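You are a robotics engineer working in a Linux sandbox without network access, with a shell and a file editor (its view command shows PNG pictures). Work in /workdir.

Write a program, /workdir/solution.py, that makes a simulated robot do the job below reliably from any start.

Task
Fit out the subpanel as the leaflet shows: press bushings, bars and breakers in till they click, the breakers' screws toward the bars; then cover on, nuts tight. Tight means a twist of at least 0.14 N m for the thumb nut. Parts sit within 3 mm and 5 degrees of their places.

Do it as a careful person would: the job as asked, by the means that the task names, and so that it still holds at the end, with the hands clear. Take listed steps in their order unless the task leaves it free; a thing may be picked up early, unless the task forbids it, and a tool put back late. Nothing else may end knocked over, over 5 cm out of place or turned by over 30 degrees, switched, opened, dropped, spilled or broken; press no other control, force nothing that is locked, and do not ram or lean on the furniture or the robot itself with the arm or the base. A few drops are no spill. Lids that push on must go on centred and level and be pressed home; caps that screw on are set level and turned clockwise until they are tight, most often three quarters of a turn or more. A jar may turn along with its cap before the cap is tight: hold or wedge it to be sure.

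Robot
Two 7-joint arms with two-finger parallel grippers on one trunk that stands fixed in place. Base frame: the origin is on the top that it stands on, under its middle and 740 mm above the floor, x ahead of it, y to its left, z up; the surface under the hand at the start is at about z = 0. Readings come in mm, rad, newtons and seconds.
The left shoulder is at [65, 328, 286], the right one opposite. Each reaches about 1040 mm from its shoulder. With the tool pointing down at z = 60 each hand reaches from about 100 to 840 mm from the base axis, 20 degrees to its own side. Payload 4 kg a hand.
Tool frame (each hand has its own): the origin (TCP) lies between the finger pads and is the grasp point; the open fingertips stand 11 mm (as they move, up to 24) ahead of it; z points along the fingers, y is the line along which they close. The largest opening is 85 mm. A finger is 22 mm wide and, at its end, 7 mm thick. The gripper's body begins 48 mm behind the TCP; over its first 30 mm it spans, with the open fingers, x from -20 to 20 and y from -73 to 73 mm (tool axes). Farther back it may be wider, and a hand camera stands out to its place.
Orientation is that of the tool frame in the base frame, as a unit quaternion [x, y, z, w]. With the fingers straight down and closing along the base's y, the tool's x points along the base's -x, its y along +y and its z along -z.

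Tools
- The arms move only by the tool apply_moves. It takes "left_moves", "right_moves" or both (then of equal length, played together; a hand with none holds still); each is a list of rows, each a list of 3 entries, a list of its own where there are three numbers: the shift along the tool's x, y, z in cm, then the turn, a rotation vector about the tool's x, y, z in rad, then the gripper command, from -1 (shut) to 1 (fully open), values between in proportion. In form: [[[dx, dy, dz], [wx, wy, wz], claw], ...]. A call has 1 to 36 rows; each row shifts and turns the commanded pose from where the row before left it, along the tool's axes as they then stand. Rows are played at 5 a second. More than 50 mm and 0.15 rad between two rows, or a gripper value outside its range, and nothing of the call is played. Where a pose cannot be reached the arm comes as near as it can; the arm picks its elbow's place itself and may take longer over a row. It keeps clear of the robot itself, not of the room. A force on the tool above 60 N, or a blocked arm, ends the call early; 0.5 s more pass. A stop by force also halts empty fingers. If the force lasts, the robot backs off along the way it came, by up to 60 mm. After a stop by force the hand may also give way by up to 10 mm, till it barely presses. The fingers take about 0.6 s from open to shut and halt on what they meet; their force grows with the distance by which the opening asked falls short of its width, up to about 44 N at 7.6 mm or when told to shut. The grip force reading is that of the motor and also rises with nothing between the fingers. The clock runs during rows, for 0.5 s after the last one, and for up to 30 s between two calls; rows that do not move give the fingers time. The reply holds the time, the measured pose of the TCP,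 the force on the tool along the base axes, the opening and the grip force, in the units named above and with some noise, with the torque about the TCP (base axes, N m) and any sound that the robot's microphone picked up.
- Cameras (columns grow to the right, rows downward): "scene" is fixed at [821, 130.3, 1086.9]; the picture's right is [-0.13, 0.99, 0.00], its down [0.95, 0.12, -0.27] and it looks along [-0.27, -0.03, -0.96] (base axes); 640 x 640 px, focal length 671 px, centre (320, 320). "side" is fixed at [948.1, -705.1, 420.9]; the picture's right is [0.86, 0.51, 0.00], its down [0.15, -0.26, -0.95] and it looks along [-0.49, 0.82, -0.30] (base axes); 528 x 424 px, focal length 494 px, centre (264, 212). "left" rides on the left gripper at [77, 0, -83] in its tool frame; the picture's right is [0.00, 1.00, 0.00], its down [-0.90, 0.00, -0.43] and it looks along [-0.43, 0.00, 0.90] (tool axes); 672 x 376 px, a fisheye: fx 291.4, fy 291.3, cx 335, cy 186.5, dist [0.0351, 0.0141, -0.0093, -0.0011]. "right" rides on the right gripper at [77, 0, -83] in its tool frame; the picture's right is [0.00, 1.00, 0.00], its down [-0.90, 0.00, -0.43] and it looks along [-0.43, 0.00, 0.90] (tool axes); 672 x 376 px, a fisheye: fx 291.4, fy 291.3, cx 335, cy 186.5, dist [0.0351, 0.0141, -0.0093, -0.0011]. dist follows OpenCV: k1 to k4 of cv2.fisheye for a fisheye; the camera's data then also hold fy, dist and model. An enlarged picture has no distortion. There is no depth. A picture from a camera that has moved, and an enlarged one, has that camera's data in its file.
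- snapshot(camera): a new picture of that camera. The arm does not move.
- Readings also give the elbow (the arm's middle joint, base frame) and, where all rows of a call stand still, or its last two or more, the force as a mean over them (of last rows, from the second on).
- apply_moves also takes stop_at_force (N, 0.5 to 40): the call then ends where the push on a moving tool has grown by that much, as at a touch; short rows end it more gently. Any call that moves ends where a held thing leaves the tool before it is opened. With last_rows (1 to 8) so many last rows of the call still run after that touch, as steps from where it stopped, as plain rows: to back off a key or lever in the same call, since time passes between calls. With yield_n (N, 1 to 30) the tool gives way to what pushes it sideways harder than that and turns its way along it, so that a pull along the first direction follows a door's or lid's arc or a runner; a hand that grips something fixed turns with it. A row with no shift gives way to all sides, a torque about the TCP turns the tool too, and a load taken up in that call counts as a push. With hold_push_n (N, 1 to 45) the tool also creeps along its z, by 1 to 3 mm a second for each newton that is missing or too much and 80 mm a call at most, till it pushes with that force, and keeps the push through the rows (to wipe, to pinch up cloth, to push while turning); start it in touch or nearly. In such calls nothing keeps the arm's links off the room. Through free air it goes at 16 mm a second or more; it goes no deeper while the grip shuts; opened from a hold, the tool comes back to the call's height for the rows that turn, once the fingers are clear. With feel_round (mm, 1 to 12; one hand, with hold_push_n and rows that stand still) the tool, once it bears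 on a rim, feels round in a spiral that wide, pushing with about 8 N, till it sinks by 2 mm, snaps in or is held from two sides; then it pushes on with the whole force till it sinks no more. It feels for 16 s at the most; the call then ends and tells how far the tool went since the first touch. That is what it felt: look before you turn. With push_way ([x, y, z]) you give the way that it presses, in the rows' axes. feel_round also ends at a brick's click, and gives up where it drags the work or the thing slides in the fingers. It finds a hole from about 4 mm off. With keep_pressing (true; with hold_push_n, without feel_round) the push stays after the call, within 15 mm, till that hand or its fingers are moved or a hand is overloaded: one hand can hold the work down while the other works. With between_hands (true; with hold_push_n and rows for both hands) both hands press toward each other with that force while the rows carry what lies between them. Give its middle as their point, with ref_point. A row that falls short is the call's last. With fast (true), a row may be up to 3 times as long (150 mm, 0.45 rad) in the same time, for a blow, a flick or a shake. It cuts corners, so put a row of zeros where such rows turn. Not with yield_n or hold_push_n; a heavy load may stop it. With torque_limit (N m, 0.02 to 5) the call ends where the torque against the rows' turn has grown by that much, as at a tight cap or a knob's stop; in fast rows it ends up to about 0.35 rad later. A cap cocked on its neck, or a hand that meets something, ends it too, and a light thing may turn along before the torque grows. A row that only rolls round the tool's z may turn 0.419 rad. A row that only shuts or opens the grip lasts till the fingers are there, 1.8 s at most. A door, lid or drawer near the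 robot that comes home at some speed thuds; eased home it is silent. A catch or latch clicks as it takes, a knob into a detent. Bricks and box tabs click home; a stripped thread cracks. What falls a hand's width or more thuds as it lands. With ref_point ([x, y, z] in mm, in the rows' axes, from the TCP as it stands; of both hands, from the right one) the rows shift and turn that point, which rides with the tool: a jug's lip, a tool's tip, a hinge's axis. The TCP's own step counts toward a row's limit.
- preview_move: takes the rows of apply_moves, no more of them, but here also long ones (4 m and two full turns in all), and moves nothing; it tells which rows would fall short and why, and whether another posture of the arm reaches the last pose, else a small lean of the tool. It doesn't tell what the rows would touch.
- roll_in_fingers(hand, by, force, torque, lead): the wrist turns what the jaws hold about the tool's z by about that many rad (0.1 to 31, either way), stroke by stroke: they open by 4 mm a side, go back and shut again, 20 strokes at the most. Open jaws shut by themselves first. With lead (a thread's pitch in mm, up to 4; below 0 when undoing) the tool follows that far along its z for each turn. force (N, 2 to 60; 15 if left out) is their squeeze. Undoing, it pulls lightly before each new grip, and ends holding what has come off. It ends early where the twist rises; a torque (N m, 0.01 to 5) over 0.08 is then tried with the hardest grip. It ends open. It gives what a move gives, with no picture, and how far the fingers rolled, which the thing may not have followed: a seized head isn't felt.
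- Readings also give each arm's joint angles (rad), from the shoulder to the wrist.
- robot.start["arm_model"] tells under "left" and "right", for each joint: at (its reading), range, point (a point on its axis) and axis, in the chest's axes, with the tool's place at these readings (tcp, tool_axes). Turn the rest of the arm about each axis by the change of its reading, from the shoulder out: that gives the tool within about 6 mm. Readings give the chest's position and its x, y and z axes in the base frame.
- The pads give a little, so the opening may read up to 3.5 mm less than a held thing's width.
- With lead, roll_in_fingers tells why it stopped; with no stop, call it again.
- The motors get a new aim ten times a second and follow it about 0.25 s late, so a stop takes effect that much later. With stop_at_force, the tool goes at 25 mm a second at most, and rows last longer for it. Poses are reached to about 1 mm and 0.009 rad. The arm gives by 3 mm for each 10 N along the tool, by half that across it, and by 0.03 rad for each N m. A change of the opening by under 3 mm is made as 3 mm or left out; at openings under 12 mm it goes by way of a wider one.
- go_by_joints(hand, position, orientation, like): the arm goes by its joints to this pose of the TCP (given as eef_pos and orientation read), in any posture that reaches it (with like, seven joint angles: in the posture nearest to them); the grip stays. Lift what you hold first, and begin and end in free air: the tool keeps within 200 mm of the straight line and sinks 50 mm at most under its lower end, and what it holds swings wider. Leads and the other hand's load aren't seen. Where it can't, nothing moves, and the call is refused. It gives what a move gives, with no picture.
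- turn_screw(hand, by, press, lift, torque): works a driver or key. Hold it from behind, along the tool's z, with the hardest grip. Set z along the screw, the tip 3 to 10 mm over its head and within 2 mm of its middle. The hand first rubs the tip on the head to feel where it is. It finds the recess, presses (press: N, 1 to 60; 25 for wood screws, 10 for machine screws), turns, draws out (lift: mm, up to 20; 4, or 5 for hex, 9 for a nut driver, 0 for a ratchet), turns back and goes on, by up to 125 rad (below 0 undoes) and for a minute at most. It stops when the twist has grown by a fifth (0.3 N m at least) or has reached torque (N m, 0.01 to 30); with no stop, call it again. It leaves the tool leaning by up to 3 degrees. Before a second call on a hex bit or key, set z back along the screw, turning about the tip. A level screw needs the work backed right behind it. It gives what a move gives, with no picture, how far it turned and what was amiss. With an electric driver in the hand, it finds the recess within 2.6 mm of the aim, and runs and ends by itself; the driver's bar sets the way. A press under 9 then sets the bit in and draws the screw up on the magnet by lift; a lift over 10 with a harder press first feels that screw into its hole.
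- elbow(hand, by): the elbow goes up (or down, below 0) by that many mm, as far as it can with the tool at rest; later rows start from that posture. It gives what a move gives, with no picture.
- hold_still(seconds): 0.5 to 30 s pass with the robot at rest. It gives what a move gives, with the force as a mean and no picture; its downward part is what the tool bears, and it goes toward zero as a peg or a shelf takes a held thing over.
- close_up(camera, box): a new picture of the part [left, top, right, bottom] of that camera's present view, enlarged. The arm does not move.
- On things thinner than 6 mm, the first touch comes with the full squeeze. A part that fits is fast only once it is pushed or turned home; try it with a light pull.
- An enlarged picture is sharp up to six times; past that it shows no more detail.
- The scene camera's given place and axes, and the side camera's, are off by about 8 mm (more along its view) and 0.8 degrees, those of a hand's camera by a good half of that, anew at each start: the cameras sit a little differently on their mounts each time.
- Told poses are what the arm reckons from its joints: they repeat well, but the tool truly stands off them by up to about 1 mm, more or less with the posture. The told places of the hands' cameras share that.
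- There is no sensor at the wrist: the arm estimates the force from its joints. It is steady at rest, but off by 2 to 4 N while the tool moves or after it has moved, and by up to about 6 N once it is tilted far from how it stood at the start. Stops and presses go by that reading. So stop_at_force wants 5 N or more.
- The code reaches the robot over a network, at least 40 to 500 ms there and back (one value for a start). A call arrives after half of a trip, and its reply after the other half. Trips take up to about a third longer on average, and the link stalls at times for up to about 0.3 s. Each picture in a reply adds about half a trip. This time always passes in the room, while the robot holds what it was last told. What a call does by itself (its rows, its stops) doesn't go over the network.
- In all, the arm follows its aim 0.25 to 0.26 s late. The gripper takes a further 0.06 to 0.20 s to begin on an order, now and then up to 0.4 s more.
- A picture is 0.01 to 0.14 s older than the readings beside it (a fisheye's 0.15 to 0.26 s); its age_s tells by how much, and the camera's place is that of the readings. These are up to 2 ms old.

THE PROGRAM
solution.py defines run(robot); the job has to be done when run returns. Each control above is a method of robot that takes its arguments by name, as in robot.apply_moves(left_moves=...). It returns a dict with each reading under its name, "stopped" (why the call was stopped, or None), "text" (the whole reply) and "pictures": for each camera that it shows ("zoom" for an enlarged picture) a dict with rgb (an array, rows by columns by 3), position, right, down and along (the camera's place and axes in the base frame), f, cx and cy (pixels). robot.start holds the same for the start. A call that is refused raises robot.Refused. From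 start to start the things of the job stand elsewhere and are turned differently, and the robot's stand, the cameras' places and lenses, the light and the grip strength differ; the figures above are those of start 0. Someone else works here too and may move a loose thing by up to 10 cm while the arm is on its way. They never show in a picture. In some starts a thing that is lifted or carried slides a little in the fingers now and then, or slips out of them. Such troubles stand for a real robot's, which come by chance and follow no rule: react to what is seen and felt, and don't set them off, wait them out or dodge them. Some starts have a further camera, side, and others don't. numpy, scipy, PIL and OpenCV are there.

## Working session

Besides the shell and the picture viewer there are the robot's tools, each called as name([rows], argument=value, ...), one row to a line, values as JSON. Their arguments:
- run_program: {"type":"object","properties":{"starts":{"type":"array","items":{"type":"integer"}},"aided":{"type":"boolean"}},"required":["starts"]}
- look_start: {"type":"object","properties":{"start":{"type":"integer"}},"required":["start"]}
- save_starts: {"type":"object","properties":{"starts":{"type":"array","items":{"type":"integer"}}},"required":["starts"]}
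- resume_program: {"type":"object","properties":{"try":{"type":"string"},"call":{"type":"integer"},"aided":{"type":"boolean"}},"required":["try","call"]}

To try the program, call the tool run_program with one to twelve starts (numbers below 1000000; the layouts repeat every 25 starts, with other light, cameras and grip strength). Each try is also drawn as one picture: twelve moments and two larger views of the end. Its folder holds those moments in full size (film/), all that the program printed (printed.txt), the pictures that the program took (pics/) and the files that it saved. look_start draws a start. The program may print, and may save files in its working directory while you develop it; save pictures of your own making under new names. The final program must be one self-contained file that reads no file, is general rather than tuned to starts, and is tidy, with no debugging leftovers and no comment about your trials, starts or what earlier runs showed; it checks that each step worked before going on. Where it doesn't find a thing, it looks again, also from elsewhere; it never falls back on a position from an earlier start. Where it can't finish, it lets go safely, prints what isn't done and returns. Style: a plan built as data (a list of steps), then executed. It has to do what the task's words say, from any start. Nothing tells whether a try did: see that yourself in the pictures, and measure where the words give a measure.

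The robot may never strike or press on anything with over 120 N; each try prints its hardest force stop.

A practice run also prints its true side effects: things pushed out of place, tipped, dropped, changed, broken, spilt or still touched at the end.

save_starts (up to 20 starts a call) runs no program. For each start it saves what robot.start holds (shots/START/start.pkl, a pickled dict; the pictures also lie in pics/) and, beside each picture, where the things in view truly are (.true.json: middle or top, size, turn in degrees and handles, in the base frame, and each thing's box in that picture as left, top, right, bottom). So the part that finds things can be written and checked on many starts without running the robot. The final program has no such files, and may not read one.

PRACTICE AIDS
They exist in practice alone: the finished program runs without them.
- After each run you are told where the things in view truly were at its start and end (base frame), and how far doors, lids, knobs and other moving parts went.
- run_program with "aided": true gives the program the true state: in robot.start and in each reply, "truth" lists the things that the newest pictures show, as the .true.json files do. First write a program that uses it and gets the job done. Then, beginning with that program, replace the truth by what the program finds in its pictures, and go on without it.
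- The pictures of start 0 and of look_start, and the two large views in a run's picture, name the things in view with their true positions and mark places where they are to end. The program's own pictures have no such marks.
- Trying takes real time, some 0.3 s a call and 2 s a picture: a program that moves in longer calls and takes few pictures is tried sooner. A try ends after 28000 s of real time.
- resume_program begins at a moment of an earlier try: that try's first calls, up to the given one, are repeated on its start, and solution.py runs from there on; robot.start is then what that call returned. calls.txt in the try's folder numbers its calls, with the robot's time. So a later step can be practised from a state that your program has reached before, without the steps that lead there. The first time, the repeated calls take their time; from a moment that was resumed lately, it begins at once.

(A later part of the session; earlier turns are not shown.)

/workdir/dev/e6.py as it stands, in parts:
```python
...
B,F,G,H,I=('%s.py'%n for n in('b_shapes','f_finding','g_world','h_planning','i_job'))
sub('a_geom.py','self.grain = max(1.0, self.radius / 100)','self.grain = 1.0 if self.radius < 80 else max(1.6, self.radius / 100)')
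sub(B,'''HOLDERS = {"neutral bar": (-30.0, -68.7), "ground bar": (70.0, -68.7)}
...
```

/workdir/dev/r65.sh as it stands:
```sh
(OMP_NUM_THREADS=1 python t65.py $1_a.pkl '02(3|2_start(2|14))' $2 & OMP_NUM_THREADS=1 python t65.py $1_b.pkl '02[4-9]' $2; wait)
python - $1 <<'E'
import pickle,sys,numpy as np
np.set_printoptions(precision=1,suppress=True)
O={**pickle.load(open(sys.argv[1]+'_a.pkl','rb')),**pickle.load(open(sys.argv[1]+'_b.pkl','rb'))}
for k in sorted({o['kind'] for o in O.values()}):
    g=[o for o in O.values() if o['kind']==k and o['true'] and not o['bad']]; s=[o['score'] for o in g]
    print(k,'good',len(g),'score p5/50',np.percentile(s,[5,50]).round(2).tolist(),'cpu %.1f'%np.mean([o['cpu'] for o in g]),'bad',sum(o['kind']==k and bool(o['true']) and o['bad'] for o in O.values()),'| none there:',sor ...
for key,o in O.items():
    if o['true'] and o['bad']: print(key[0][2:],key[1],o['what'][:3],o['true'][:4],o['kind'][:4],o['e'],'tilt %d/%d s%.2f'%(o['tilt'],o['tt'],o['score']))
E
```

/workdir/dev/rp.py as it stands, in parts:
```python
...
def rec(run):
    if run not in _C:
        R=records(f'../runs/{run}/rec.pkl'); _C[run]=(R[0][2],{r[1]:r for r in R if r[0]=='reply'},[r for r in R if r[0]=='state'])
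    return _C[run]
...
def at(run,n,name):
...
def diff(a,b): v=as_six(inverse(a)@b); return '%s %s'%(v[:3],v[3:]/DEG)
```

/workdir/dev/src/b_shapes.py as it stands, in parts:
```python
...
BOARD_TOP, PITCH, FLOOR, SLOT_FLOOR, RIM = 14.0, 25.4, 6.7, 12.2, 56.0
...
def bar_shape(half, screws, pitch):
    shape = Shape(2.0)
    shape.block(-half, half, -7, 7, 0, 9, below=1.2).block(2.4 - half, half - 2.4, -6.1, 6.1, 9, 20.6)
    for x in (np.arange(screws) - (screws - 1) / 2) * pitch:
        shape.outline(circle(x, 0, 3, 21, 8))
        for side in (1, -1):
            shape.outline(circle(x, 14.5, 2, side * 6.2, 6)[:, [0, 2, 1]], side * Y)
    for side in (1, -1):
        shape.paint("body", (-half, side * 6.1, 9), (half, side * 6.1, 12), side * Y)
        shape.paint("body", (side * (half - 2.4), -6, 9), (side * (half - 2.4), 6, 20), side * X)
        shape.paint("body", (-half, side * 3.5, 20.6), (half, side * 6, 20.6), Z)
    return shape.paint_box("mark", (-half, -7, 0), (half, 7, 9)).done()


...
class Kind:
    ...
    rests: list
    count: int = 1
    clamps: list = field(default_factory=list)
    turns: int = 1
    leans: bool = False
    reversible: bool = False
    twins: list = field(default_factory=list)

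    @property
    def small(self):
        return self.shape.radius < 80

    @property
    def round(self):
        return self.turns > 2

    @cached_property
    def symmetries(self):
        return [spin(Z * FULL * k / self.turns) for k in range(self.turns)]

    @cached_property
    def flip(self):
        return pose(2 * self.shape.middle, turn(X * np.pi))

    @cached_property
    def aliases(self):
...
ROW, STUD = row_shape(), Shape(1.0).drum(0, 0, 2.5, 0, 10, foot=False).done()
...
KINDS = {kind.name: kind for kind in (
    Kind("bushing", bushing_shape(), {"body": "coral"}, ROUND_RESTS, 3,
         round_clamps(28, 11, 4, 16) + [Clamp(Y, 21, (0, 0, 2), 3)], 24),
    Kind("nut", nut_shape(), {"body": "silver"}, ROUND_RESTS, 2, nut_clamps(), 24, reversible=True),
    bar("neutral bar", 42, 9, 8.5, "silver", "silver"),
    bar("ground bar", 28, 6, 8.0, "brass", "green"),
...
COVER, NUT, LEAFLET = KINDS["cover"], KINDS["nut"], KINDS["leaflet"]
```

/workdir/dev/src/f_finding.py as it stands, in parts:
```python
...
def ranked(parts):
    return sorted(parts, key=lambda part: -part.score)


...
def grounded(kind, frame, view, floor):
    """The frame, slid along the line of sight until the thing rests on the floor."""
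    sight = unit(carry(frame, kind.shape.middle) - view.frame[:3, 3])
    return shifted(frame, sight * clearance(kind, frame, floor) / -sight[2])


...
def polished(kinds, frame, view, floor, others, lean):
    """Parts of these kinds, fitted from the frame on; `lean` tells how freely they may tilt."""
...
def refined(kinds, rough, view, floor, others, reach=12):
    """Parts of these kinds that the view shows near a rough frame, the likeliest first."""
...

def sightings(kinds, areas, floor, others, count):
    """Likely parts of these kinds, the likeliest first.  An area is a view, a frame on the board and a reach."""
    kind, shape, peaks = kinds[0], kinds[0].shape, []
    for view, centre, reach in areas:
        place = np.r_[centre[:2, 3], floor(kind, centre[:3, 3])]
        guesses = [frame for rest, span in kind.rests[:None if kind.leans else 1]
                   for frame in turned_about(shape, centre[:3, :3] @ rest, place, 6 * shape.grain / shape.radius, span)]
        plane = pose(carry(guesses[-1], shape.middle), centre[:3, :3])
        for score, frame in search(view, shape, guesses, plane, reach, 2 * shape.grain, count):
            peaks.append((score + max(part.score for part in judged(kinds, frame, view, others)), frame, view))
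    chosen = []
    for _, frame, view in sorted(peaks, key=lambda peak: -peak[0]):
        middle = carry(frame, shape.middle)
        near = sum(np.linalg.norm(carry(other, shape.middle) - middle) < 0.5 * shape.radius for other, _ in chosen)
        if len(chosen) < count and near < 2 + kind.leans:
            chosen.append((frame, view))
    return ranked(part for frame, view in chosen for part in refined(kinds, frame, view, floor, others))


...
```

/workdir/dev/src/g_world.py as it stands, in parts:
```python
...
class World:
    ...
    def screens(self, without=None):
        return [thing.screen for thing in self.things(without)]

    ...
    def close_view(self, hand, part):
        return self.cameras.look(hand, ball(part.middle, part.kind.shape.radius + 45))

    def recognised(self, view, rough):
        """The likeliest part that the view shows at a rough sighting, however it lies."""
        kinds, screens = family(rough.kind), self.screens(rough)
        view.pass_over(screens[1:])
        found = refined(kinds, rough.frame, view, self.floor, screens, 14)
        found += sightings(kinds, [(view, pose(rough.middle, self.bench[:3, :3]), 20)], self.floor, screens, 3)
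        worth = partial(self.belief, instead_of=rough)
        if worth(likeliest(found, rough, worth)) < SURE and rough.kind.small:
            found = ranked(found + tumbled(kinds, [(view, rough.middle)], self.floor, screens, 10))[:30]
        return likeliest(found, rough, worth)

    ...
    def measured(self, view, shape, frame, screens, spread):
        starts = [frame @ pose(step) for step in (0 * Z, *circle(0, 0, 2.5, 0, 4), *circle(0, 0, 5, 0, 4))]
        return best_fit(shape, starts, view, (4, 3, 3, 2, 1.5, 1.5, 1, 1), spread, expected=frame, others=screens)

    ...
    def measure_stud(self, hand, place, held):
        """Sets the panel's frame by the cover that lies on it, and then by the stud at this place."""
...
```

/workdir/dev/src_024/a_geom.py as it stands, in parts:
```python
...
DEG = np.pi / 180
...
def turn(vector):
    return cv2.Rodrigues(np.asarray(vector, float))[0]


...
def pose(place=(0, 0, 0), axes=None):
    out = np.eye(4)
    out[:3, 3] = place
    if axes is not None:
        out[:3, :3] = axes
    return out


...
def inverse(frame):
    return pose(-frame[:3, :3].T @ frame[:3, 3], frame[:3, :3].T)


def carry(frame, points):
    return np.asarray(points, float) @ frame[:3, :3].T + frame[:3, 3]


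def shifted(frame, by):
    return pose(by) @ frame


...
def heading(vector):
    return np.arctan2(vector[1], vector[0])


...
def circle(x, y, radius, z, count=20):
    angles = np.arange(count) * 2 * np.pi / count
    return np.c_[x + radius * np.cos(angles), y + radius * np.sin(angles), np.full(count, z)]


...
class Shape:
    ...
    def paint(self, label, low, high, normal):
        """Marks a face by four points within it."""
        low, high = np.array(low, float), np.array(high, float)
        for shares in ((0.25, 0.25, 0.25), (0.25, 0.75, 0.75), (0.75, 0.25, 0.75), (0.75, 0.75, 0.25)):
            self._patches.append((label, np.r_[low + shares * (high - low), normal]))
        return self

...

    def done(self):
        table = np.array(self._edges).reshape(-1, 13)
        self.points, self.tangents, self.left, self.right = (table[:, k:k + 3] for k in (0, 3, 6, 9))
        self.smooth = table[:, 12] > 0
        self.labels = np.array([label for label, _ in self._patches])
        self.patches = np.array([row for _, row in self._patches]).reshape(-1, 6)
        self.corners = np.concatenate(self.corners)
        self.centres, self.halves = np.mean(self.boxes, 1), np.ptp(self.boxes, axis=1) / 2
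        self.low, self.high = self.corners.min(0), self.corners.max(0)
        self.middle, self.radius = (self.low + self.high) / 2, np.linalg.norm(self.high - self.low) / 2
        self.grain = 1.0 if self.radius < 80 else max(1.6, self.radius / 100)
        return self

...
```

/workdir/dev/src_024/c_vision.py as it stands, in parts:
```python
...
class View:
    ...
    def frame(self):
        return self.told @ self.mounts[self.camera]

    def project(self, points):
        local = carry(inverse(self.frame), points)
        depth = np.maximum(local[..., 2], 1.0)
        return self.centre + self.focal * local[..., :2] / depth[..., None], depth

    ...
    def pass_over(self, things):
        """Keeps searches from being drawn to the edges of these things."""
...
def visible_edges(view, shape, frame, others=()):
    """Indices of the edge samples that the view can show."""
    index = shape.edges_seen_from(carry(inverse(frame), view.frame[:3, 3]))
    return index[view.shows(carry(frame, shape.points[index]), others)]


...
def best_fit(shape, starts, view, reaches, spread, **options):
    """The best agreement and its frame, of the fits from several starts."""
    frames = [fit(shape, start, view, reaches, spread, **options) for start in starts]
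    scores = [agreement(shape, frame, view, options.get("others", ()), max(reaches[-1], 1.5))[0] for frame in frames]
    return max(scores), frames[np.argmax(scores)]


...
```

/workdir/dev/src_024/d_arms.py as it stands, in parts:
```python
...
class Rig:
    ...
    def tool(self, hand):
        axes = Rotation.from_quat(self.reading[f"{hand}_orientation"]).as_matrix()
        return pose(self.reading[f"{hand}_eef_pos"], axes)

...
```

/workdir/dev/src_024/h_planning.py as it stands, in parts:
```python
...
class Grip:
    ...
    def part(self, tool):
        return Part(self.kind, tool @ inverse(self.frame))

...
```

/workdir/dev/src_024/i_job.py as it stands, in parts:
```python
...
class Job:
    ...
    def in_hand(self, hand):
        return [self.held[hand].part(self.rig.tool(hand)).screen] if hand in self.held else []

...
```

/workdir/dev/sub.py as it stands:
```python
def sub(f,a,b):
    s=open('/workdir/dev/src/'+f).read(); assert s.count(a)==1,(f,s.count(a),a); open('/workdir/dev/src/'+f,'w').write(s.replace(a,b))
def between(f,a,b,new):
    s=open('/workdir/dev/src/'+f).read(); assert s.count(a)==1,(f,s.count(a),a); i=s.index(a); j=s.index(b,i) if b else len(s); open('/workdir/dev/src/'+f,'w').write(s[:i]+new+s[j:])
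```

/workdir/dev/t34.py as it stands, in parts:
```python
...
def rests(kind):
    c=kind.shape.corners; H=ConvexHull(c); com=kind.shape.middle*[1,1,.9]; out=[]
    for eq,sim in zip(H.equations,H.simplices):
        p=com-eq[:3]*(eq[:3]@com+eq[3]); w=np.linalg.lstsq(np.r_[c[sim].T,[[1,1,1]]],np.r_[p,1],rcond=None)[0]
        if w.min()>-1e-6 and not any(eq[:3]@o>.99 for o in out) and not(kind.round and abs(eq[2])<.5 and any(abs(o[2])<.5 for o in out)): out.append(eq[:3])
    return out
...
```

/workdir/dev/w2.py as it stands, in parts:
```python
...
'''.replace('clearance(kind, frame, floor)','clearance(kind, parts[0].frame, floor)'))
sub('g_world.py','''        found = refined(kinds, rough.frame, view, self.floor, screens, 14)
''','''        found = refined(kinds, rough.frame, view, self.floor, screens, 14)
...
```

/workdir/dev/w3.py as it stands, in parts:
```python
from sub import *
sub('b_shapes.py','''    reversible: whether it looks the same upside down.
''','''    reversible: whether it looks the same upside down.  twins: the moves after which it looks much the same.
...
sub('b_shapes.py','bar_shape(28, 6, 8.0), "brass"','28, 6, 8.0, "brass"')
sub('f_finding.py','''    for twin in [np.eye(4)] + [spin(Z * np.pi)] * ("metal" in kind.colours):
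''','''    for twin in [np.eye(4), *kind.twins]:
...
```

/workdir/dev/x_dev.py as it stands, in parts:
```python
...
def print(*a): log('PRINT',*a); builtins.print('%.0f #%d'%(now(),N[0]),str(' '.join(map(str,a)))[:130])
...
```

View /workdir/dev/a.png

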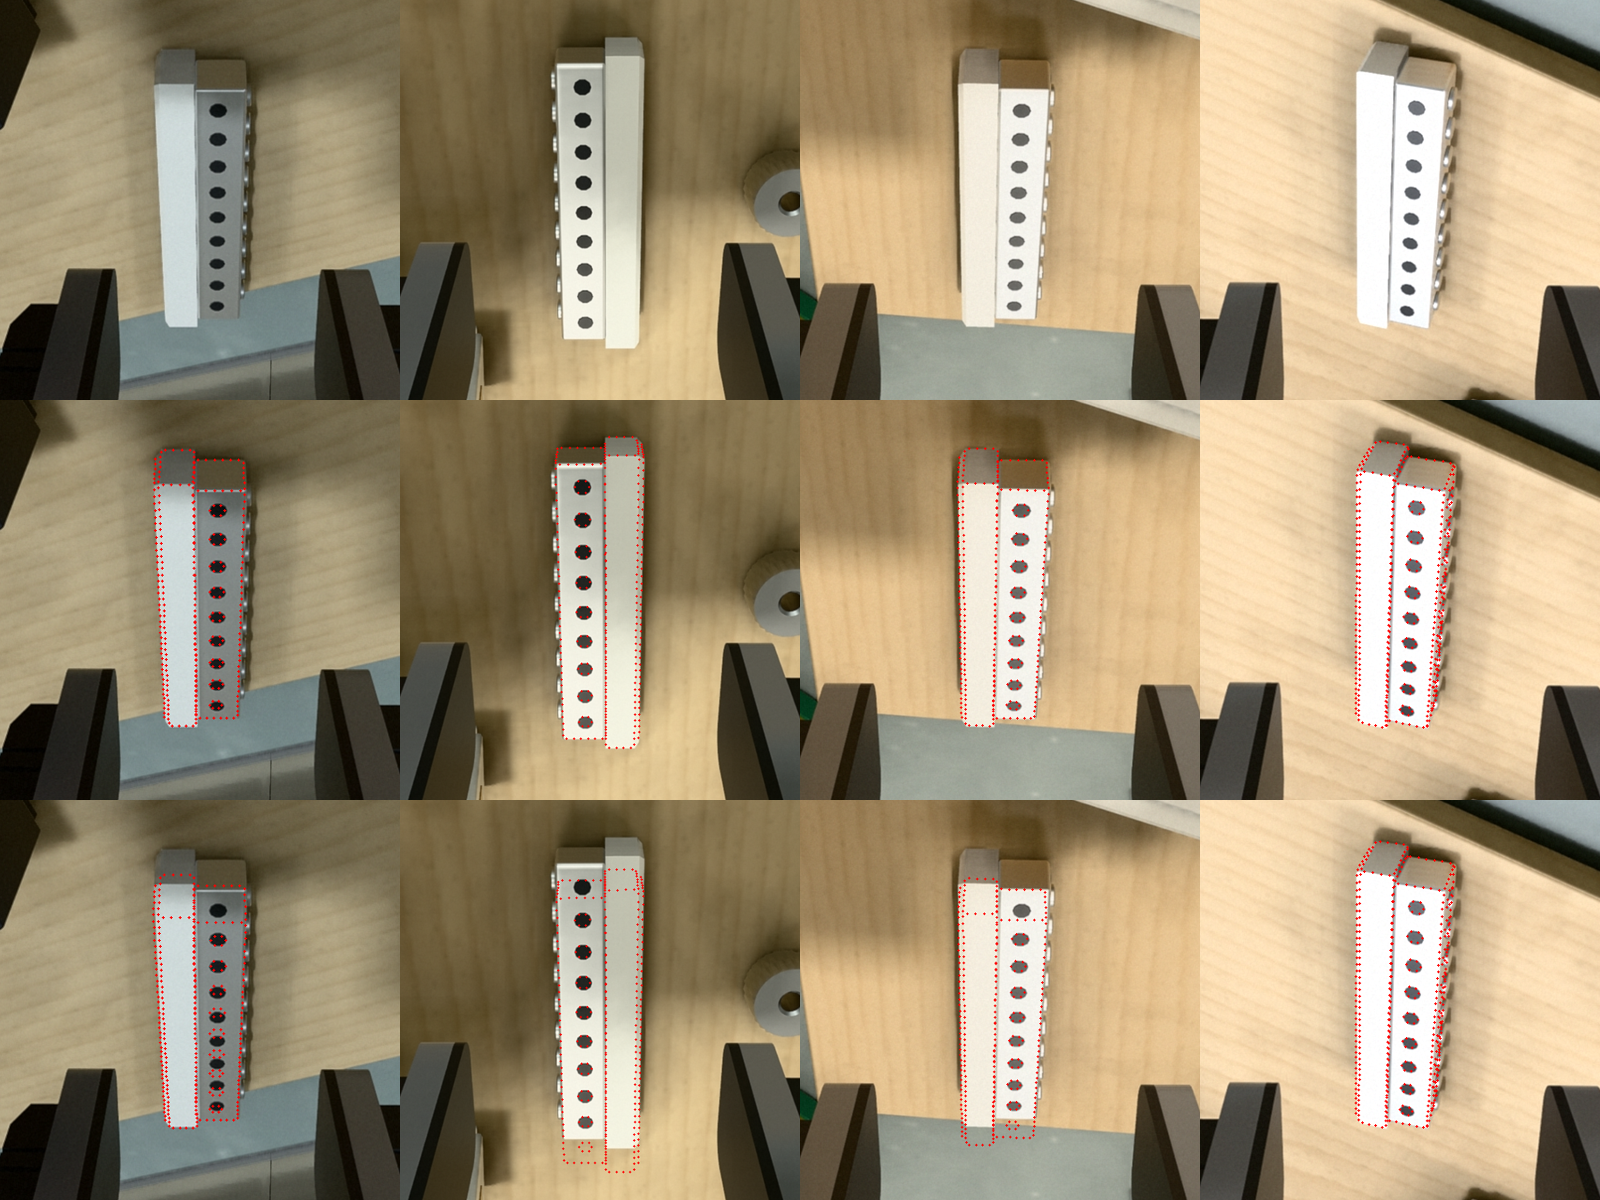

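```bash
cd /workdir/dev; cat > w4.py <<'EOF'
from sub import *
sub('a_geom.py','''    def done(self):
''','''    def stress_beyond(self, x):
        """Lets the edges that lie beyond this x, either way, count threefold."""
        self._edges += 2 * [row for row in self._edges if abs(row[0]) > x]
        return self

    def done(self):
''')
sub('b_shapes.py','''        shape.paint("body", (side * (half - 2.4), -6, 9), (side * (half - 2.4), 6, 20), side * X)
''','')
sub('b_shapes.py','(half, 7, 9)).done()','(half, 7, 9)).stress_beyond(half - 3).done()')
sub('f_finding.py','''def sightings(kinds''','''def rolled(kinds, frame, view, floor, others):
    """Parts of these kinds that have their x along the frame's, on each of the rests that allow it."""
    kind, middle = kinds[0], carry(frame, kinds[0].shape.middle)
    axes = [turn(Z * (heading(frame[:3, 0]) + yaw)) @ rest
            for rest, span in kind.rests if rest[0, 0] > 0.9 for yaw in np.arange(0, span - 1e-6, np.pi)]
    starts = [grounded(kind, pose(middle, each) @ pose(-kind.shape.middle), view, floor) for each in axes]
    return [part for start in starts for part in refined(kinds, start, view, floor, others)]


def sightings(kinds''')
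EOF
python w4.py; cat > t66.py <<'EOF'
from rp import *
K=KINDS['neutral bar']; shape=K.shape
for run,n,name in [('024_start25',49,'discover'),('024_start26',44,'discover'),('024_start26',114,'discover'),('024_start26',150,'discover'),('024_start26',172,'discover'),('024_start26',180,'inspect'),('024_start26',204,'discover'),('024_start26',211,'inspect'),('024_start26',241,'discover')]:
    j=at(run,n,name); hand,part=j.args; view=j.world.close_view(hand,part); W=j.world; oth=W.screens(part); view.pass_over(oth[1:])
    t=[t for t in rec(run)[1][n+1][3]['truth'] if t['name'].startswith('neutral')][0]
    f=pose(np.r_[t['centre'][:2],14],turn(Z*t['yaw']*DEG))
    d=lambda p:'%.2f t%.0f e%.0f'%(p.score,np.degrees(np.arccos(p.frame[2,2])),np.linalg.norm(p.middle-t['centre']))
    a=refined([K],part.frame,view,W.floor,oth,14); t0=time.process_time()
    b=sightings([K],[(view,pose(part.middle,W.bench[:3,:3]),20)],W.floor,oth,3); t1=time.process_time()
    c=ranked(rolled([K],a[0].frame,view,W.floor,oth)); t2=time.process_time(); e=ranked(rolled([K],b[0].frame,view,W.floor,oth))
    print(n,'true',d(refined([K],f,view,W.floor,oth,8)[0]),'| refined',d(a[0]),'| sightings',d(b[0]),'| rolled a',d(c[0]),'| rolled b',d(e[0]),'cpu %.1f %.1f'%(t1-t0,t2-t1))
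EOF
OMP_NUM_THREADS=1 python t66.py
```

```text
49 true 0.57 t6 e1 | refined 0.44 t94 e6 | sightings 0.65 t0 e2 | rolled a 0.65 t0 e2 | rolled b 0.65 t0 e2 cpu 2.8 2.5
44 true 0.70 t0 e1 | refined 0.45 t110 e3 | sightings 0.44 t94 e4 | rolled a 0.44 t94 e4 | rolled b 0.44 t94 e4 cpu 2.2 2.0
114 true 0.77 t0 e1 | refined 0.45 t113 e9 | sightings 0.55 t109 e3 | rolled a 0.77 t0 e1 | rolled b 0.77 t0 e1 cpu 2.6 2.5
150 true 0.75 t0 e2 | refined 0.44 t114 e9 | sightings 0.50 t94 e4 | rolled a 0.50 t94 e4 | rolled b 0.75 t0 e2 cpu 2.7 2.1
172 true 0.74 t0 e1 | refined 0.41 t0 e2 | sightings 0.48 t94 e4 | rolled a 0.45 t103 e2 | rolled b 0.74 t0 e1 cpu 2.6 2.1
180 true 0.71 t0 e1 | refined 0.42 t159 e17 | sightings 0.45 t83 e3 | rolled a 0.71 t0 e1 | rolled b 0.71 t0 e1 cpu 2.3 2.2
204 true 0.75 t0 e1 | refined 0.42 t164 e28 | sightings 0.53 t109 e3 | rolled a 0.75 t0 e1 | rolled b 0.47 t94 e4 cpu 2.0 2.0
211 true 0.77 t0 e2 | refined 0.24 t94 e42 | sightings 0.50 t94 e4 | rolled a 0.25 t94 e18 | rolled b 0.53 t0 e1 cpu 3.1 2.3
241 true 0.74 t0 e1 | refined 0.46 t94 e4 | sightings 0.74 t0 e1 | rolled a 0.52 t94 e4 | rolled b 0.74 t0 e1 cpu 2.4 1.9
```

```bash
cd /workdir/dev; cat > w5.py <<'EOF'
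from sub import *
between('f_finding.py','def rolled(','def sightings(','''def rolled(kinds, frame, view, floor, others):
    """Parts of these kinds that lie along the same line as the frame's x, on each of the rests that allow it."""
    kind, shape, line, parts = kinds[0], kinds[0].shape, turn(Z * heading(frame[:3, 0])), []
    for rest, span in kind.rests:
        for yaw in np.arange(0, span - 1e-6, np.pi) if rest[0, 0] > 0.9 else ():
            level = pose(carry(frame, shape.middle), line @ turn(Z * yaw) @ rest) @ pose(-shape.middle)
            starts = [shifted(grounded(kind, level, view, floor), line @ (x, y, 0))
                      for x, y in product((-4, 0, 4), (-8, -4, 0, 4, 8))]
            _, best = best_fit(shape, starts, view, (3, 2, 1.5), (10, 10, 0.3, 0.002, 0.002, 0.1), others=others)
            parts += polished(kinds, best, view, floor, others, 0.002)
    return parts


''')
EOF
python w5.py; OMP_NUM_THREADS=1 python t66.py
```

```text
49 true 0.57 t6 e1 | refined 0.44 t94 e6 | sightings 0.65 t0 e2 | rolled a 0.55 t0 e2 | rolled b 0.65 t0 e2 cpu 2.7 1.5
44 true 0.70 t0 e1 | refined 0.45 t110 e3 | sightings 0.44 t94 e4 | rolled a 0.70 t0 e1 | rolled b 0.44 t94 e4 cpu 2.1 1.5
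114 true 0.77 t0 e1 | refined 0.45 t113 e9 | sightings 0.55 t109 e3 | rolled a 0.44 t94 e4 | rolled b 0.77 t0 e1 cpu 2.8 1.6
150 true 0.75 t0 e2 | refined 0.44 t114 e9 | sightings 0.50 t94 e4 | rolled a 0.43 t94 e4 | rolled b 0.75 t0 e2 cpu 2.5 1.5
172 true 0.74 t0 e1 | refined 0.41 t0 e2 | sightings 0.48 t94 e4 | rolled a 0.40 t0 e2 | rolled b 0.74 t0 e1 cpu 2.3 1.3
180 true 0.71 t0 e1 | refined 0.42 t159 e17 | sightings 0.45 t83 e3 | rolled a 0.40 t0 e1 | rolled b 0.60 t0 e1 cpu 2.5 1.9
204 true 0.75 t0 e1 | refined 0.42 t164 e28 | sightings 0.53 t109 e3 | rolled a 0.32 t94 e25 | rolled b 0.75 t0 e1 cpu 3.0 1.7
211 true 0.77 t0 e2 | refined 0.24 t94 e42 | sightings 0.50 t94 e4 | rolled a 0.24 t94 e17 | rolled b 0.58 t0 e3 cpu 2.6 1.6
241 true 0.74 t0 e1 | refined 0.46 t94 e4 | sightings 0.74 t0 e1 | rolled a 0.74 t0 e1 | rolled b 0.74 t0 e1 cpu 2.3 1.2
```

```bash
cd /workdir/dev; cat > w6.py <<'EOF'
from sub import *
between('f_finding.py','def rolled(','def sightings(','''def rolled(part, view, floor, others):
    """Parts that lie along the same line as this slender one, on each of its rests."""
    kind, shape, line, parts = part.kind, part.kind.shape, turn(Z * heading(part.frame[:3, 0])), []
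    for rest, span in kind.rests:
        for yaw in np.arange(0, span - 1e-6, np.pi):
            level = grounded(kind, pose(part.middle, line @ turn(Z * yaw) @ rest) @ pose(-shape.middle), view, floor)
            starts = [shifted(level, line @ (x, y, 0)) for x, y in product((-4, 0, 4), (-8, -4, -2, 0, 2, 4, 8))]
            _, best = best_fit(shape, starts, view, (3, 2, 1.5), (10, 10, 0.3, 0.002, 0.002, 0.1), others=others)
            parts += polished([kind], best, view, floor, others, 0.002)
    return parts


''')
sub('b_shapes.py','''    @cached_property
    def symmetries''','''    @property
    def slender(self):
        length, *across = self.shape.high - self.shape.low
        return length > 2 * max(across)

    @cached_property
    def symmetries''')
sub('g_world.py','''        found += sightings(kinds, [(view, pose(rough.middle, self.bench[:3, :3]), 20)], self.floor, screens, 3)
''','''        if rough.kind.slender:
            lying = sightings(kinds, [(view, pose(rough.middle, self.bench[:3, :3]), 20)], self.floor, screens, 3)
            for part in found[:1] + lying[:1]:
                found += rolled(part, view, self.floor, screens)
            found += lying + rolled(ranked(found + lying)[0], view, self.floor, screens)
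''')
EOF
python w6.py; python -c "
from lib import *
print([(k.name,k.slender) for k in KINDS.values()])"; time bash r65.sh n3 bar
```

```text
[('bushing', np.False_), ('nut', np.False_), ('neutral bar', np.True_), ('ground bar', np.True_), ('60 A breaker', np.False_), ('30 A breaker', np.False_), ('20 A breaker', np.False_), ('15 A breaker', np.False_), ('cover', np.False_), ('leaflet', np.False_), ('tray', np.False_)]
Still running in the background as job /tmp/bash_jobs.1000/3ff3d3ec9c99 (pid 10588).
```

```bash
cd /workdir/runs; sed -n '/=== 15 A breaker in slot 5/,/=== 30 A/p' 024_start47/log.txt | sed -n '/examine/,$p' | cut -c1-200 | head -64
```

```text
@343 examine cpu1 s0.58 15 A breaker [-1.5 -1.1  0.1] [0.3 1.6 0.2]
@344 measure_panel cpu1 [ 0.9 -0.7 -0.4] [ 0.2  0.2 -0.2]
  #346 604 l apply n1  [426.   24.3 161.2] F [ 0.4 -0.4 -3.5] w 44.1 
  #347 607 l apply n12 {'stop_at_force': 10} [426.5  24.9 103.7] F [ 0.3  0.5 -0.4] w 44.1 
  #348 608 l apply n1  [424.8  22.2 103.8] F [ 1.2  0.5 -0.6] w 44.1 
  #349 610 l apply n8 {'stop_at_force': 7} [425.2  21.8  95.9] F [ 0.8 -0.4  0.9] w 44.1 stopped in row 7 (left hand): the force on the tool changed by as much as was asked; the commanded pose now lie
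@348 lower cpu0 3.0
  #350 612 l apply n4 {'hold_push_n': 15} [425.3  21.8  95.8] F [-1.3  1.3 13.8] w 44.1 
  #351 613 l apply n4 {'hold_push_n': 24} [425.3  21.8  95.7] F [-3.3  4.4 20.6] w 44.1 
  #352 615 l apply n4 {'hold_push_n': 32} [425.3  21.9  95.5] F [-6.2  7.  31.6] w 44.1 
  #353 616 l apply n1  [425.2  22.   93.1] F [-0.8  0.9  8.5] w 44.1 
  #354 617 l apply n1  [425.2  22.   93.2] F [0.  0.2 4.4] w 44.1 
  #355 619 l apply n1  [425.1  22.   93.1] F [ 0.5 -0.8  1.1] w 53.9 
@352 let_go cpu0 off [-0.2 -0.3 
  #356 620 l apply n3  [424.4  22.1 162. ] F [-0.2 -0.2 -1. ] w 53.9 
@356 in_place cpu0 True [ 0.4 -0.3  0.1] [ 0.1  0.5 -0.2]
  #358 622 l apply n1  [424.7  22.  161.1] F [ 0.1 -0.3 -0.8] w 0.0 
  #359 623 l apply n1  [430.6  13.5 119. ] F [ 0.3 -0.6  0.3] w 0.0 
  #360 625 l apply n9 {'stop_at_force': 7} [430.4  12.7 107.8] F [1.5 1.5 2. ] w 0.0 stopped in row 8 (left hand): the force on the tool changed by as much as was asked; the commanded pose now lies on
  #361 627 l apply n4 {'hold_push_n': 30} [431.9  11.6 107. ] F [-4.8  4.8 30.2] w 0.0 
  #362 628 l apply n4 {'hold_push_n': 38} [431.9  11.6 106.9] F [-6.6  6.7 37.9] w 0.0 
  #363 630 l apply n4 {'hold_push_n': 45} [431.9  11.6 106.9] F [-8.4  8.4 45.4] w 0.0 
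  #364 631 l apply n1  [431.9  11.5 106.9] F [-8.8  8.9 47.4] w 0.0 
  #365 632 l apply n1  [431.9  11.5 106.8] F [-9.8  9.7 51.1] w 0.0 
  #366 633 l apply n5  [429.4  13.9 171.6] F [ 1.3  0.5 -1.8] w 0.0 
PRINT 15 A breaker in slot 5: the 15 A breaker did not click
  #367 639 l apply n21  [240.9 718.9 350. ] F [ 1.8 -0.7 -1.2] w 0.0 
=== 15 A breaker in slot 5 at 639 s, #367, real 1766
@367 survey cpu0 missing []
@372 hunt cpu0 
  #373 646 l apply n20  [425.6  22.4 177.8] F [ 0.4 -1.   1.2] w 53.9 
  #374 648 l apply n1  [425.7  22.5 176.6] F [ 0.  -0.8  1.5] w 53.9 
  #375 649 l apply n1  [425.3  21.4 183.1] F [ 0.7 -0.6  0.4] w 53.9 
@375 measure_panel cpu1 [ 1.  -0.7 -0.5] [ 0.2  0.1 -0.2]
@376 in_place cpu0 True [-0.  -0.   0.8] [ 0.3  0.6 -0.1]
  #378 652 l apply n2  [425.5  21.3 124.3] F [ 1.7  0.2 -0.1] w 53.9 
  #379 653 l apply n1  [425.6  21.4 124.3] F [ 1.6  0.4 -0.2] w 53.9 
  #380 654 l apply n1  [426.5  21.6 123. ] F [1.3 0.6 0.3] w 53.9 
  #381 656 l apply n6 {'stop_at_force': 10} [426.1  21.2  92.8] F [ 0.8 -0.2 -0.2] w 53.9 
  #382 657 l apply n1  [426.4  21.4  93.9] F [ 1.2 -0.2  0. ] w 44.1 
@372 retake cpu1 RETAKEN
  #383 659 l apply n4 {'hold_push_n': 15} [426.8  21.   93.4] F [-0.4  2.  15.1] w 44.1 
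  #384 660 l apply n4 {'hold_push_n': 24} [426.7  20.9  93.2] F [-2.5  3.9 24.5] w 44.1 
  #385 662 l apply n4 {'hold_push_n': 32} [425.6  22.   91.6] F [-6.7  8.3 30.9] w 44.1 heard: snap
  #386 663 l apply n1  [425.6  22.   91.6] F [-1.9  3.6 12.1] w 44.1 
  #387 664 l apply n1  [425.5  22.   91.6] F [-0.4  2.3  5.9] w 44.1 
  #388 665 l apply n1  [425.5  22.1  91.6] F [ 1.2 -0.1  1.2] w 53.9 
@385 let_go cpu0 off [-0.1  0.5 
  #389 667 l apply n3  [426.4  21.1 159.6] F [-0.2  1.   0.4] w 53.9 
=== 30 A breaker in slot 6 at 667 s, #389, real 1830
```

```bash
cd /workdir/runs; for r in 26 29 31 32 41 45; do echo "== $r"; sed -n '/=== cover/,$p' 024_start$r/log.txt | grep -E 'measure_|examine|in_place|next_pick|rolled|roll_' | cut -c1-150 | sed -E 's/ cpu[0-9]+//; s/F \[.*\] w/w/' ; done | grep -v roll_ | head -90
```

```text
== 26
@699 next_pick right w12 tilt0 cost3.0 cover [ 608. -173.   36.] up[ 0  0 10] yaw90 s0.81
@711 examine s0.86 cover [ 0.1 -0.5 -1.8] [0.1 0.  0.4]
@712 measure_row [ 0.2 -2.4 -0.5] [-0.2  0.1  0.2]
@720 in_place True [-0.9 -0.2 -0.3] [ 0.1 -0.2  0. ]
@726 next_pick left w20 tilt0 cost2.7 nut [446. 203.  19.] up[ 0  0 10] yaw2 s0.70
@736 examine s0.83 nut [ 1.1  0.6 -1.1] [-0.5  0.1 -0. ]
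@737 measure_stud [ 1.7 -1.6  0.8] [-0.2  0.1  0.3]
@750 in_place True [-0.9  0.3  0.2] [ 0.7 -0.1  0.1]
@754 next_pick left w20 tilt0 cost2.8 nut [517. 150.  20.] up[ 0  0 10] yaw0 s0.60
@764 examine s0.77 nut [ 1.   0.6 -0.6] [-0.4  0.1 -0. ]
@765 measure_stud [0.2 0.7 0. ] [-0.2  0.   0.2]
@787 in_place True [-0.9 -0.2 -0.3] [0.8 0.  0.1]
== 29
@551 next_pick right w12 tilt0 cost2.9 cover [ 455. -202.   36.] up[ 0  0 10] yaw90 s0.81
@563 examine s0.86 cover [ 0.   0.2 -0.2] [-0.   0.1 -0. ]
@564 measure_row [-0.5 -0.8  0.3] [0.1 0.1 0.1]
@572 in_place True [-0.1  0.  -0. ] [ 0.3 -0.2  0.2]
@579 next_pick left w20 tilt0 cost3.0 nut [610. 177.  19.] up[ 0  0 10] yaw0 s0.72
@588 examine s0.71 nut [ 0.3 -0.6 -1.4] [-0.  0. -0.]
@589 measure_stud [1.6 0.7 0.1] [ 0.1  0.1 -0.1]
@602 in_place True [-1.6  1.4 -0.4] [0.  0.4 0. ]
@607 next_pick right w20 tilt0 cost2.9 nut [628. -30.  19.] up[ 0  0 10] yaw-0 s0.71
@618 examine s0.70 nut [ 0.7 -0.2  0.2] [-0.   0.6 -0. ]
@619 measure_stud [ 0.4 -0.1 -0.2] [0.1 0.1 0.5]
@639 in_place True [-0.6  0.5 -0.3] [ 0.1  0.7 -0.1]
== 31
@531 next_pick right w12 tilt0 cost2.9 cover [ 454. -202.   36.] up[ 0  0 10] yaw90 s0.80
@544 examine s0.87 cover [ 1.1 -0.7  0.6] [ 0.1 -0.1 -0.1]
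@545 measure_row [-0.2  0.2 -0.7] [ 0.1 -0.1  0. ]
@553 in_place True [ 0.3 -0.6 -0.1] [-0.3  0.  -0.1]
@559 next_pick left w20 tilt0 cost3.0 nut [611. 176.  20.] up[ 0  0 10] yaw0 s0.74
@570 examine s0.77 nut [-0.   1.  -0.3] [-0.1  0.1  0. ]
@571 measure_stud [-1.  -1.3 -0.3] [ 0.1 -0.1 -0. ]
@593 in_place True [ 1.8  1.4 -0.2] [-0.1  1.2  0.1]
@597 next_pick left w20 tilt0 cost3.0 nut [611. 124.  19.] up[ 0  0 10] yaw-0 s0.73
@608 examine s0.77 nut [-1.2  1.4 -1.2] [-0.  -0.1  0. ]
@609 measure_stud [-0.9 -1.6 -1.4] [ 0.2 -0.1  0. ]
@631 in_place True [1.9 2.  0.4] [-0.7  0.5  0.1]
== 32
@460 next_pick right w12 tilt0 cost2.9 cover [ 456. -203.   37.] up[ 0  0 10] yaw90 s0.83
@470 examine s0.88 cover [ 0.  -1.   0.2] [-0.2 -0.3  0.1]
@471 measure_row [ 0.4  0.7 -2.1] [ 0.   0.1 -0.1]
@479 in_place True [-0.1 -0.2  1.2] [0.5 0.1 0.1]
@485 next_pick left w20 tilt0 cost3.0 nut [610. 176.  19.] up[ 0  0 10] yaw-1 s0.66
@495 examine s0.72 nut [-0.8  0.7 -1.1] [-0.5 -0.1  0. ]
@496 measure_stud [-2.2 -0.6 -1.8] [ 0.   0.1 -0. ]
@509 in_place True [ 2.9 -0.9 -0. ] [-0.1  0.6  0.1]
@514 next_pick right w20 tilt0 cost4.3 nut [579. 132.  19.] up[ 0  0 10] yaw2 s0.62
@525 examine s0.56 nut [-0.1  0.6 -0.2] [ 0.6 -0.1 -0. ]
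@526 measure_stud [-5.3  0.1 -1.6] [ 0.   0.1 -0. ]
@567 in_place True [5.8 0.4 0.6] [0.1 0.3 0.1]
== 41
@541 next_pick left w12 tilt0 cost3.2 cover [ 250. -183.   36.] up[ 0  0 10] yaw90 s0.80
@554 examine s0.82 cover [ 2.  -1.9 -1.4] [0.2 0.1 0. ]
@555 measure_row [ 1.  -2.  -0.4] [-0.   0.  -0.5]
@563 in_place True [-0.5 -0.2  0. ] [ 0.4  0.6 -0.2]
@569 next_pick right w20 tilt0 cost3.0 nut [632. -45.  19.] up[ 0  0 10] yaw0 s0.68
@580 examine s0.79 nut [ 0.9  0.6 -2.1] [-0.1  0.5  0. ]
@581 measure_stud [-0.6 -0.7 -1.7] [-0.1  0.1 -0.2]
@594 in_place True [0.4 0.6 0.3] [-0.1  0.1 -0.2]
@598 next_pick left w20 tilt15 cost20.1 nut [712.  29.  19.] up[ 0  0 10] yaw0 s0.77
@615 next_pick left w20 tilt0 cost2.9 nut [612. 136.  19.] up[ 0  0 10] yaw165 s0.55
@623 examine s0.79 nut [ 0.8  0.2 -0.1] [0.7 0.1 0. ]
@624 measure_stud [-2.1 -2.2 -1.7] [-0.1  0.1 -0.6]
@638 in_place True [ 3.4  1.3 -0.1] [-0.5  1.  -0. ]
== 45
@528 next_pick right w12 tilt0 cost2.8 cover [ 454. -302.   36.] up[ 0  0 10] yaw90 s0.85
@541 examine s0.88 cover [-0.4  0.7 -8. ] [ 1.1 -0.2 -0.2]
@542 measure_row [-0.2 -1.2 -0.2] [-0.   0.1 -0. ]
@550 in_place True [ 0.6  0.1 -0.3] [ 0.2 -0.2 -0.3]
@555 next_pick left w20 tilt0 cost2.8 nut [572.  69.  19.] up[ 0  0 10] yaw-0 s0.69
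@565 examine s0.77 nut [ 0.8  0.7 -0.8] [-0.4  0.1 -0. ]
@566 measure_stud [ 1.4 -0.9 -0.5] [-0.1  0.1 -0.2]
@579 in_place True [-2.2  3.8 -0. ] [ 0.2  0.  -0.1]
@584 next_pick right w20 tilt0 cost2.8 nut [611.  25.  19.] up[ 0  0 10] yaw-0 s0.71
@595 examine s0.71 nut [ 0.1 -0.6 -0.5] [ 0.   0.5 -0. ]
@596 measure_stud [ 1.4 -0.7 -0.6] [-0.1  0.1 -0.2]
@609 in_place True [-0.8  0.4 -0.5] [-0.2  1.1 -0.1]
```

```bash
cat /tmp/bash_jobs.1000/3ff3d3ec9c99/stdout | tail -12; cd /workdir/dev; cat > t68.py <<'EOF'
from rp import *
ims=[]
for run,n in [('024_start32',526),('024_start32',496),('024_start31',609),('024_start31',571),('024_start26',765),('024_start29',619)]:
    j=at(run,n,'measure_stud'); hand,place=j.args[:2]; W=j.world; held=j.in_hand(hand); p0=W.panel
    W.measure_stud(hand,place,held); v=j.views[-1]; v0=j.views[0]
    lid=pose(Z*RIM); sc,cover=W.measured(v0,COVER.shape,p0@lid,held,(3,3,1,0.003,0.003,0.01)); pc=cover@inverse(lid)
    # where the nut went in
    R=rec(run)[1]; k=[m for m in R if m>n and R[m][2]=='roll_in_fingers'][0]-1; x=R[k][3]; tool=pose(x[hand+'_eef_pos'],Rotation.from_quat(x[hand+'_orientation']).as_matrix())
    went=carry(tool@inverse(j.held[hand].frame),0*Z); loc=lambda P:(carry(inverse(p0),carry(P,np.array(place)))-place)
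    print(run,n,hand,'cover s%.2f'%sc,loc(pc),'stud',loc(W.panel),'went in',carry(inverse(p0),went)-place,'eye',carry(inverse(p0),v.frame[:3,3])-place)
    row=[]
    for f in (None,W.panel@pose(place)):
        im=v.rgb.copy()
        if f is not None:
            px,_=v.project(carry(f,STUD.points[visible_edges(v,STUD,f,held)]))
            for a,b in px: cv2.circle(im,(int(a),int(b)),2,(255,0,0),-1)
        row.append(cv2.resize(im,(300,300)))
    ims.append(np.vstack(row))
Image.fromarray(np.hstack(ims)).save('a.png')
EOF
OMP_NUM_THREADS=1 python t68.py
```

```text
[('bushing', np.False_), ('nut', np.False_), ('neutral bar', np.True_), ('ground bar', np.True_), ('60 A breaker', np.False_), ('30 A breaker', np.False_), ('20 A breaker', np.False_), ('15 A breaker', np.False_), ('cover', np.False_), ('leaflet', np.False_), ('tray', np.False_)]
ground bar good 72 score p5/50 [0.63, 0.87] cpu 7.6 bad 0 | none there: [0.33]
neutral bar good 53 score p5/50 [0.7, 0.77] cpu 8.1 bad 2 | none there: [0.36, 0.59]
2_start14 257 dis neut neut [-1.1  0.1  4. ] tilt 12/0 s0.69
4_start26 213 ins neut neut [-1.6  0.4  0.5] tilt 178/0 s0.63
024_start32 526 right cover s0.82 [-3.4  0.7  0.1] stud [-3.1  0.6  0.1] went in [ 2.7 -0.   4.6] eye [-40.8 -59.2 173.1]
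024_start32 496 left cover s0.87 [-2.8 -0.6  0.3] stud [-2.7 -1.1  0.3] went in [-2.4 -1.   5.6] eye [ 62.4 -37.9 190.4]
024_start31 609 left cover s0.79 [ 0.3 -0.6 -1.2] stud [ 0.1 -0.4 -1.2] went in [-0.3  0.7  3.2] eye [ 65.9 -39.4 188.3]
024_start31 571 left cover s0.84 [-0.6 -1.9  0.4] stud [-0.8 -1.5  0.4] went in [-1.6  0.3  3.6] eye [ 67.3 -39.1 187.9]
024_start26 765 left cover s0.79 [-1.7  2.4 -0.8] stud [-1.6  2.6 -0.8] went in [-1.7  4.1  3. ] eye [ 21.2 -74.9 185.1]
024_start29 619 right cover s0.89 [-0.3 -1.7 -0.3] stud [-0.4 -1.9 -0.3] went in [-1.1 -0.9  4.1] eye [-63.9 -48.2 186.8]
```

View /workdir/dev/a.png

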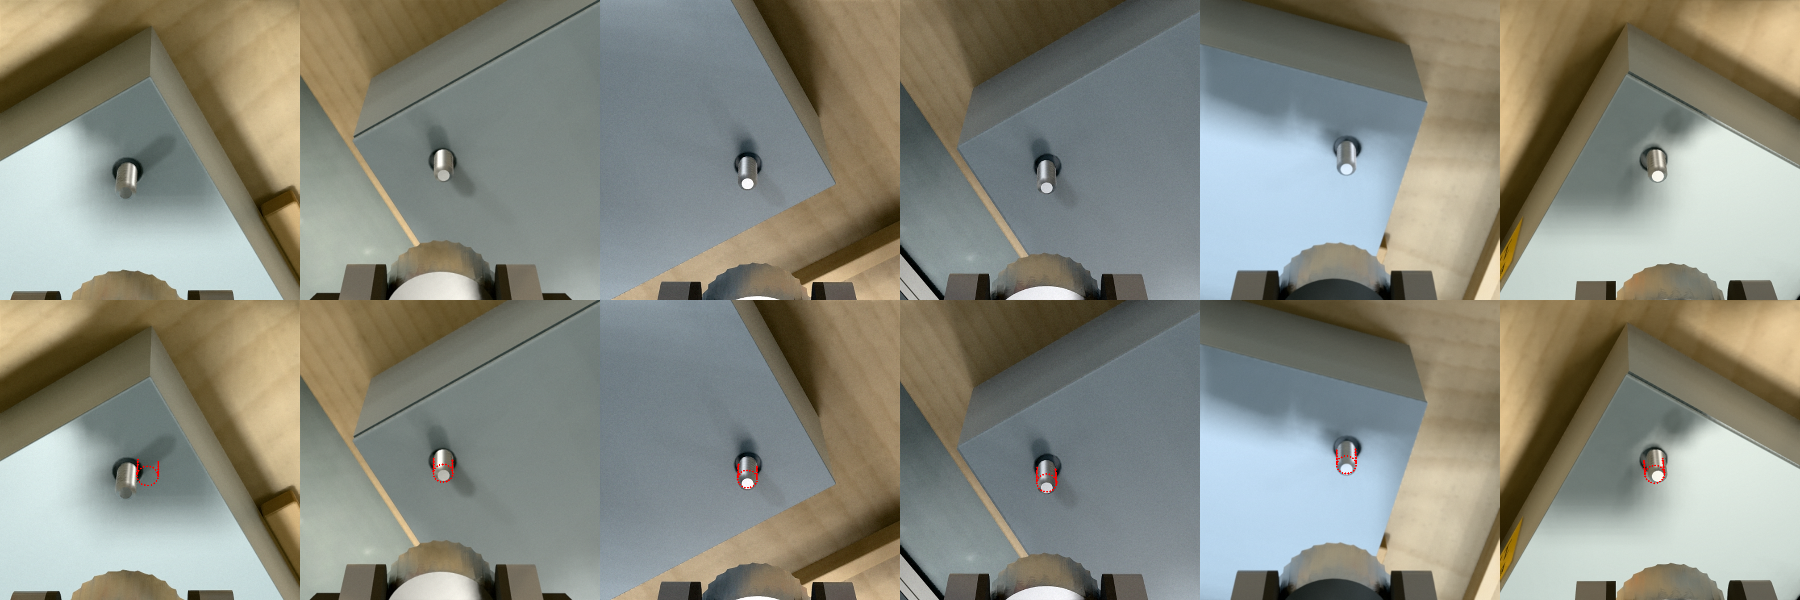

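```bash
cd /workdir/dev; cat > t69.py <<'EOF'
from rp import *
run,n='024_start32',526
j=at(run,n,'measure_stud'); hand,place=j.args[:2]; W=j.world; held=j.in_hand(hand); p0=W.panel
W.measure_stud(hand,place,held); v0=j.views[0]; lid=pose(Z*RIM)
ims=[]
for d in (0,4):
    sc,cover=W.measured(v0,COVER.shape,p0@pose(X*d)@lid,held,(3,3,1,0.003,0.003,0.01)) if not d else best_fit(COVER.shape,[p0@pose(X*3)@lid],v0,(1.5,1,1),(3,3,1,0.003,0.003,0.01),others=held)
    print(sc,diff(p0@lid,cover),COVER.shape.grain)
    im=v0.rgb.copy(); px,_=v0.project(carry(cover,COVER.shape.points[visible_edges(v0,COVER.shape,cover,held)]))
    for a,b in px: cv2.circle(im,(int(a),int(b)),2,(255,0,0),-1)
    ims.append(im)
Image.fromarray(np.hstack(ims)).save('a.png')
EOF
OMP_NUM_THREADS=1 python t69.py; sed -n 245,252p src/c_vision.py; grep -n "def cover_shape" -A16 src/b_shapes.py
```

```text
0.8190979904977316 [-3.4  0.7  0.2] [ 0. -0.  0.] 1.6039014932345441
0.7818160384372959 [2.8 0.8 0. ] [ 0. -0.  0.] 1.6039014932345441
def best_fit(shape, starts, view, reaches, spread, **options):
    """The best agreement and its frame, of the fits from several starts."""
    frames = [fit(shape, start, view, reaches, spread, **options) for start in starts]
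    scores = [agreement(shape, frame, view, options.get("others", ()), max(reaches[-1], 1.5))[0] for frame in frames]
    return max(scores), frames[np.argmax(scores)]


def sight_panel(view, rough):
102:def cover_shape():
103-    shape = Shape(4.0).outline(rectangle(-125, 125, -100, 100, 2)).outline(rectangle(-102.2, 102.2, -22.8, 22.8, 2))
104-    for side, (x, y) in zip((1, -1), STUDS):
105-        shape.block(-125, 125, *sorted((side * 22.8, side * 100)), 0, 2, edges=False)
106-        shape.block(*sorted((side * 102.2, side * 125)), -22.8, 22.8, 0, 2, edges=False)
107-        shape.block(-29, 29, side * 56 - 6, side * 56 + 6, 2, 20, above=1.2).outline(circle(x, y, 3.3, 2, 8))
108-        shape.paint("body", (-125, side * 70, 2), (125, side * 100, 2), Z)
109-    return shape.done()
110-
111-
112-def leaflet_shape():
113-    shape = Shape(8.0).block(-210, 210, 0, 316, -3, 0, edges=False).outline(rectangle(-210, 210, 0, 316, 0))
114-    for side, label in ((1, "right"), (-1, "left")):
115-        shape.paint("body", (side * 200, 0, 0), (side * 206, 160, 0), Z)
116-        shape.paint(label, (side * 216, 0, 0), (side * 232, 160, 0), Z)
117-    return shape.paint("front", (-300, -12, 0), (300, -8, 0), Z).done()
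118-
```

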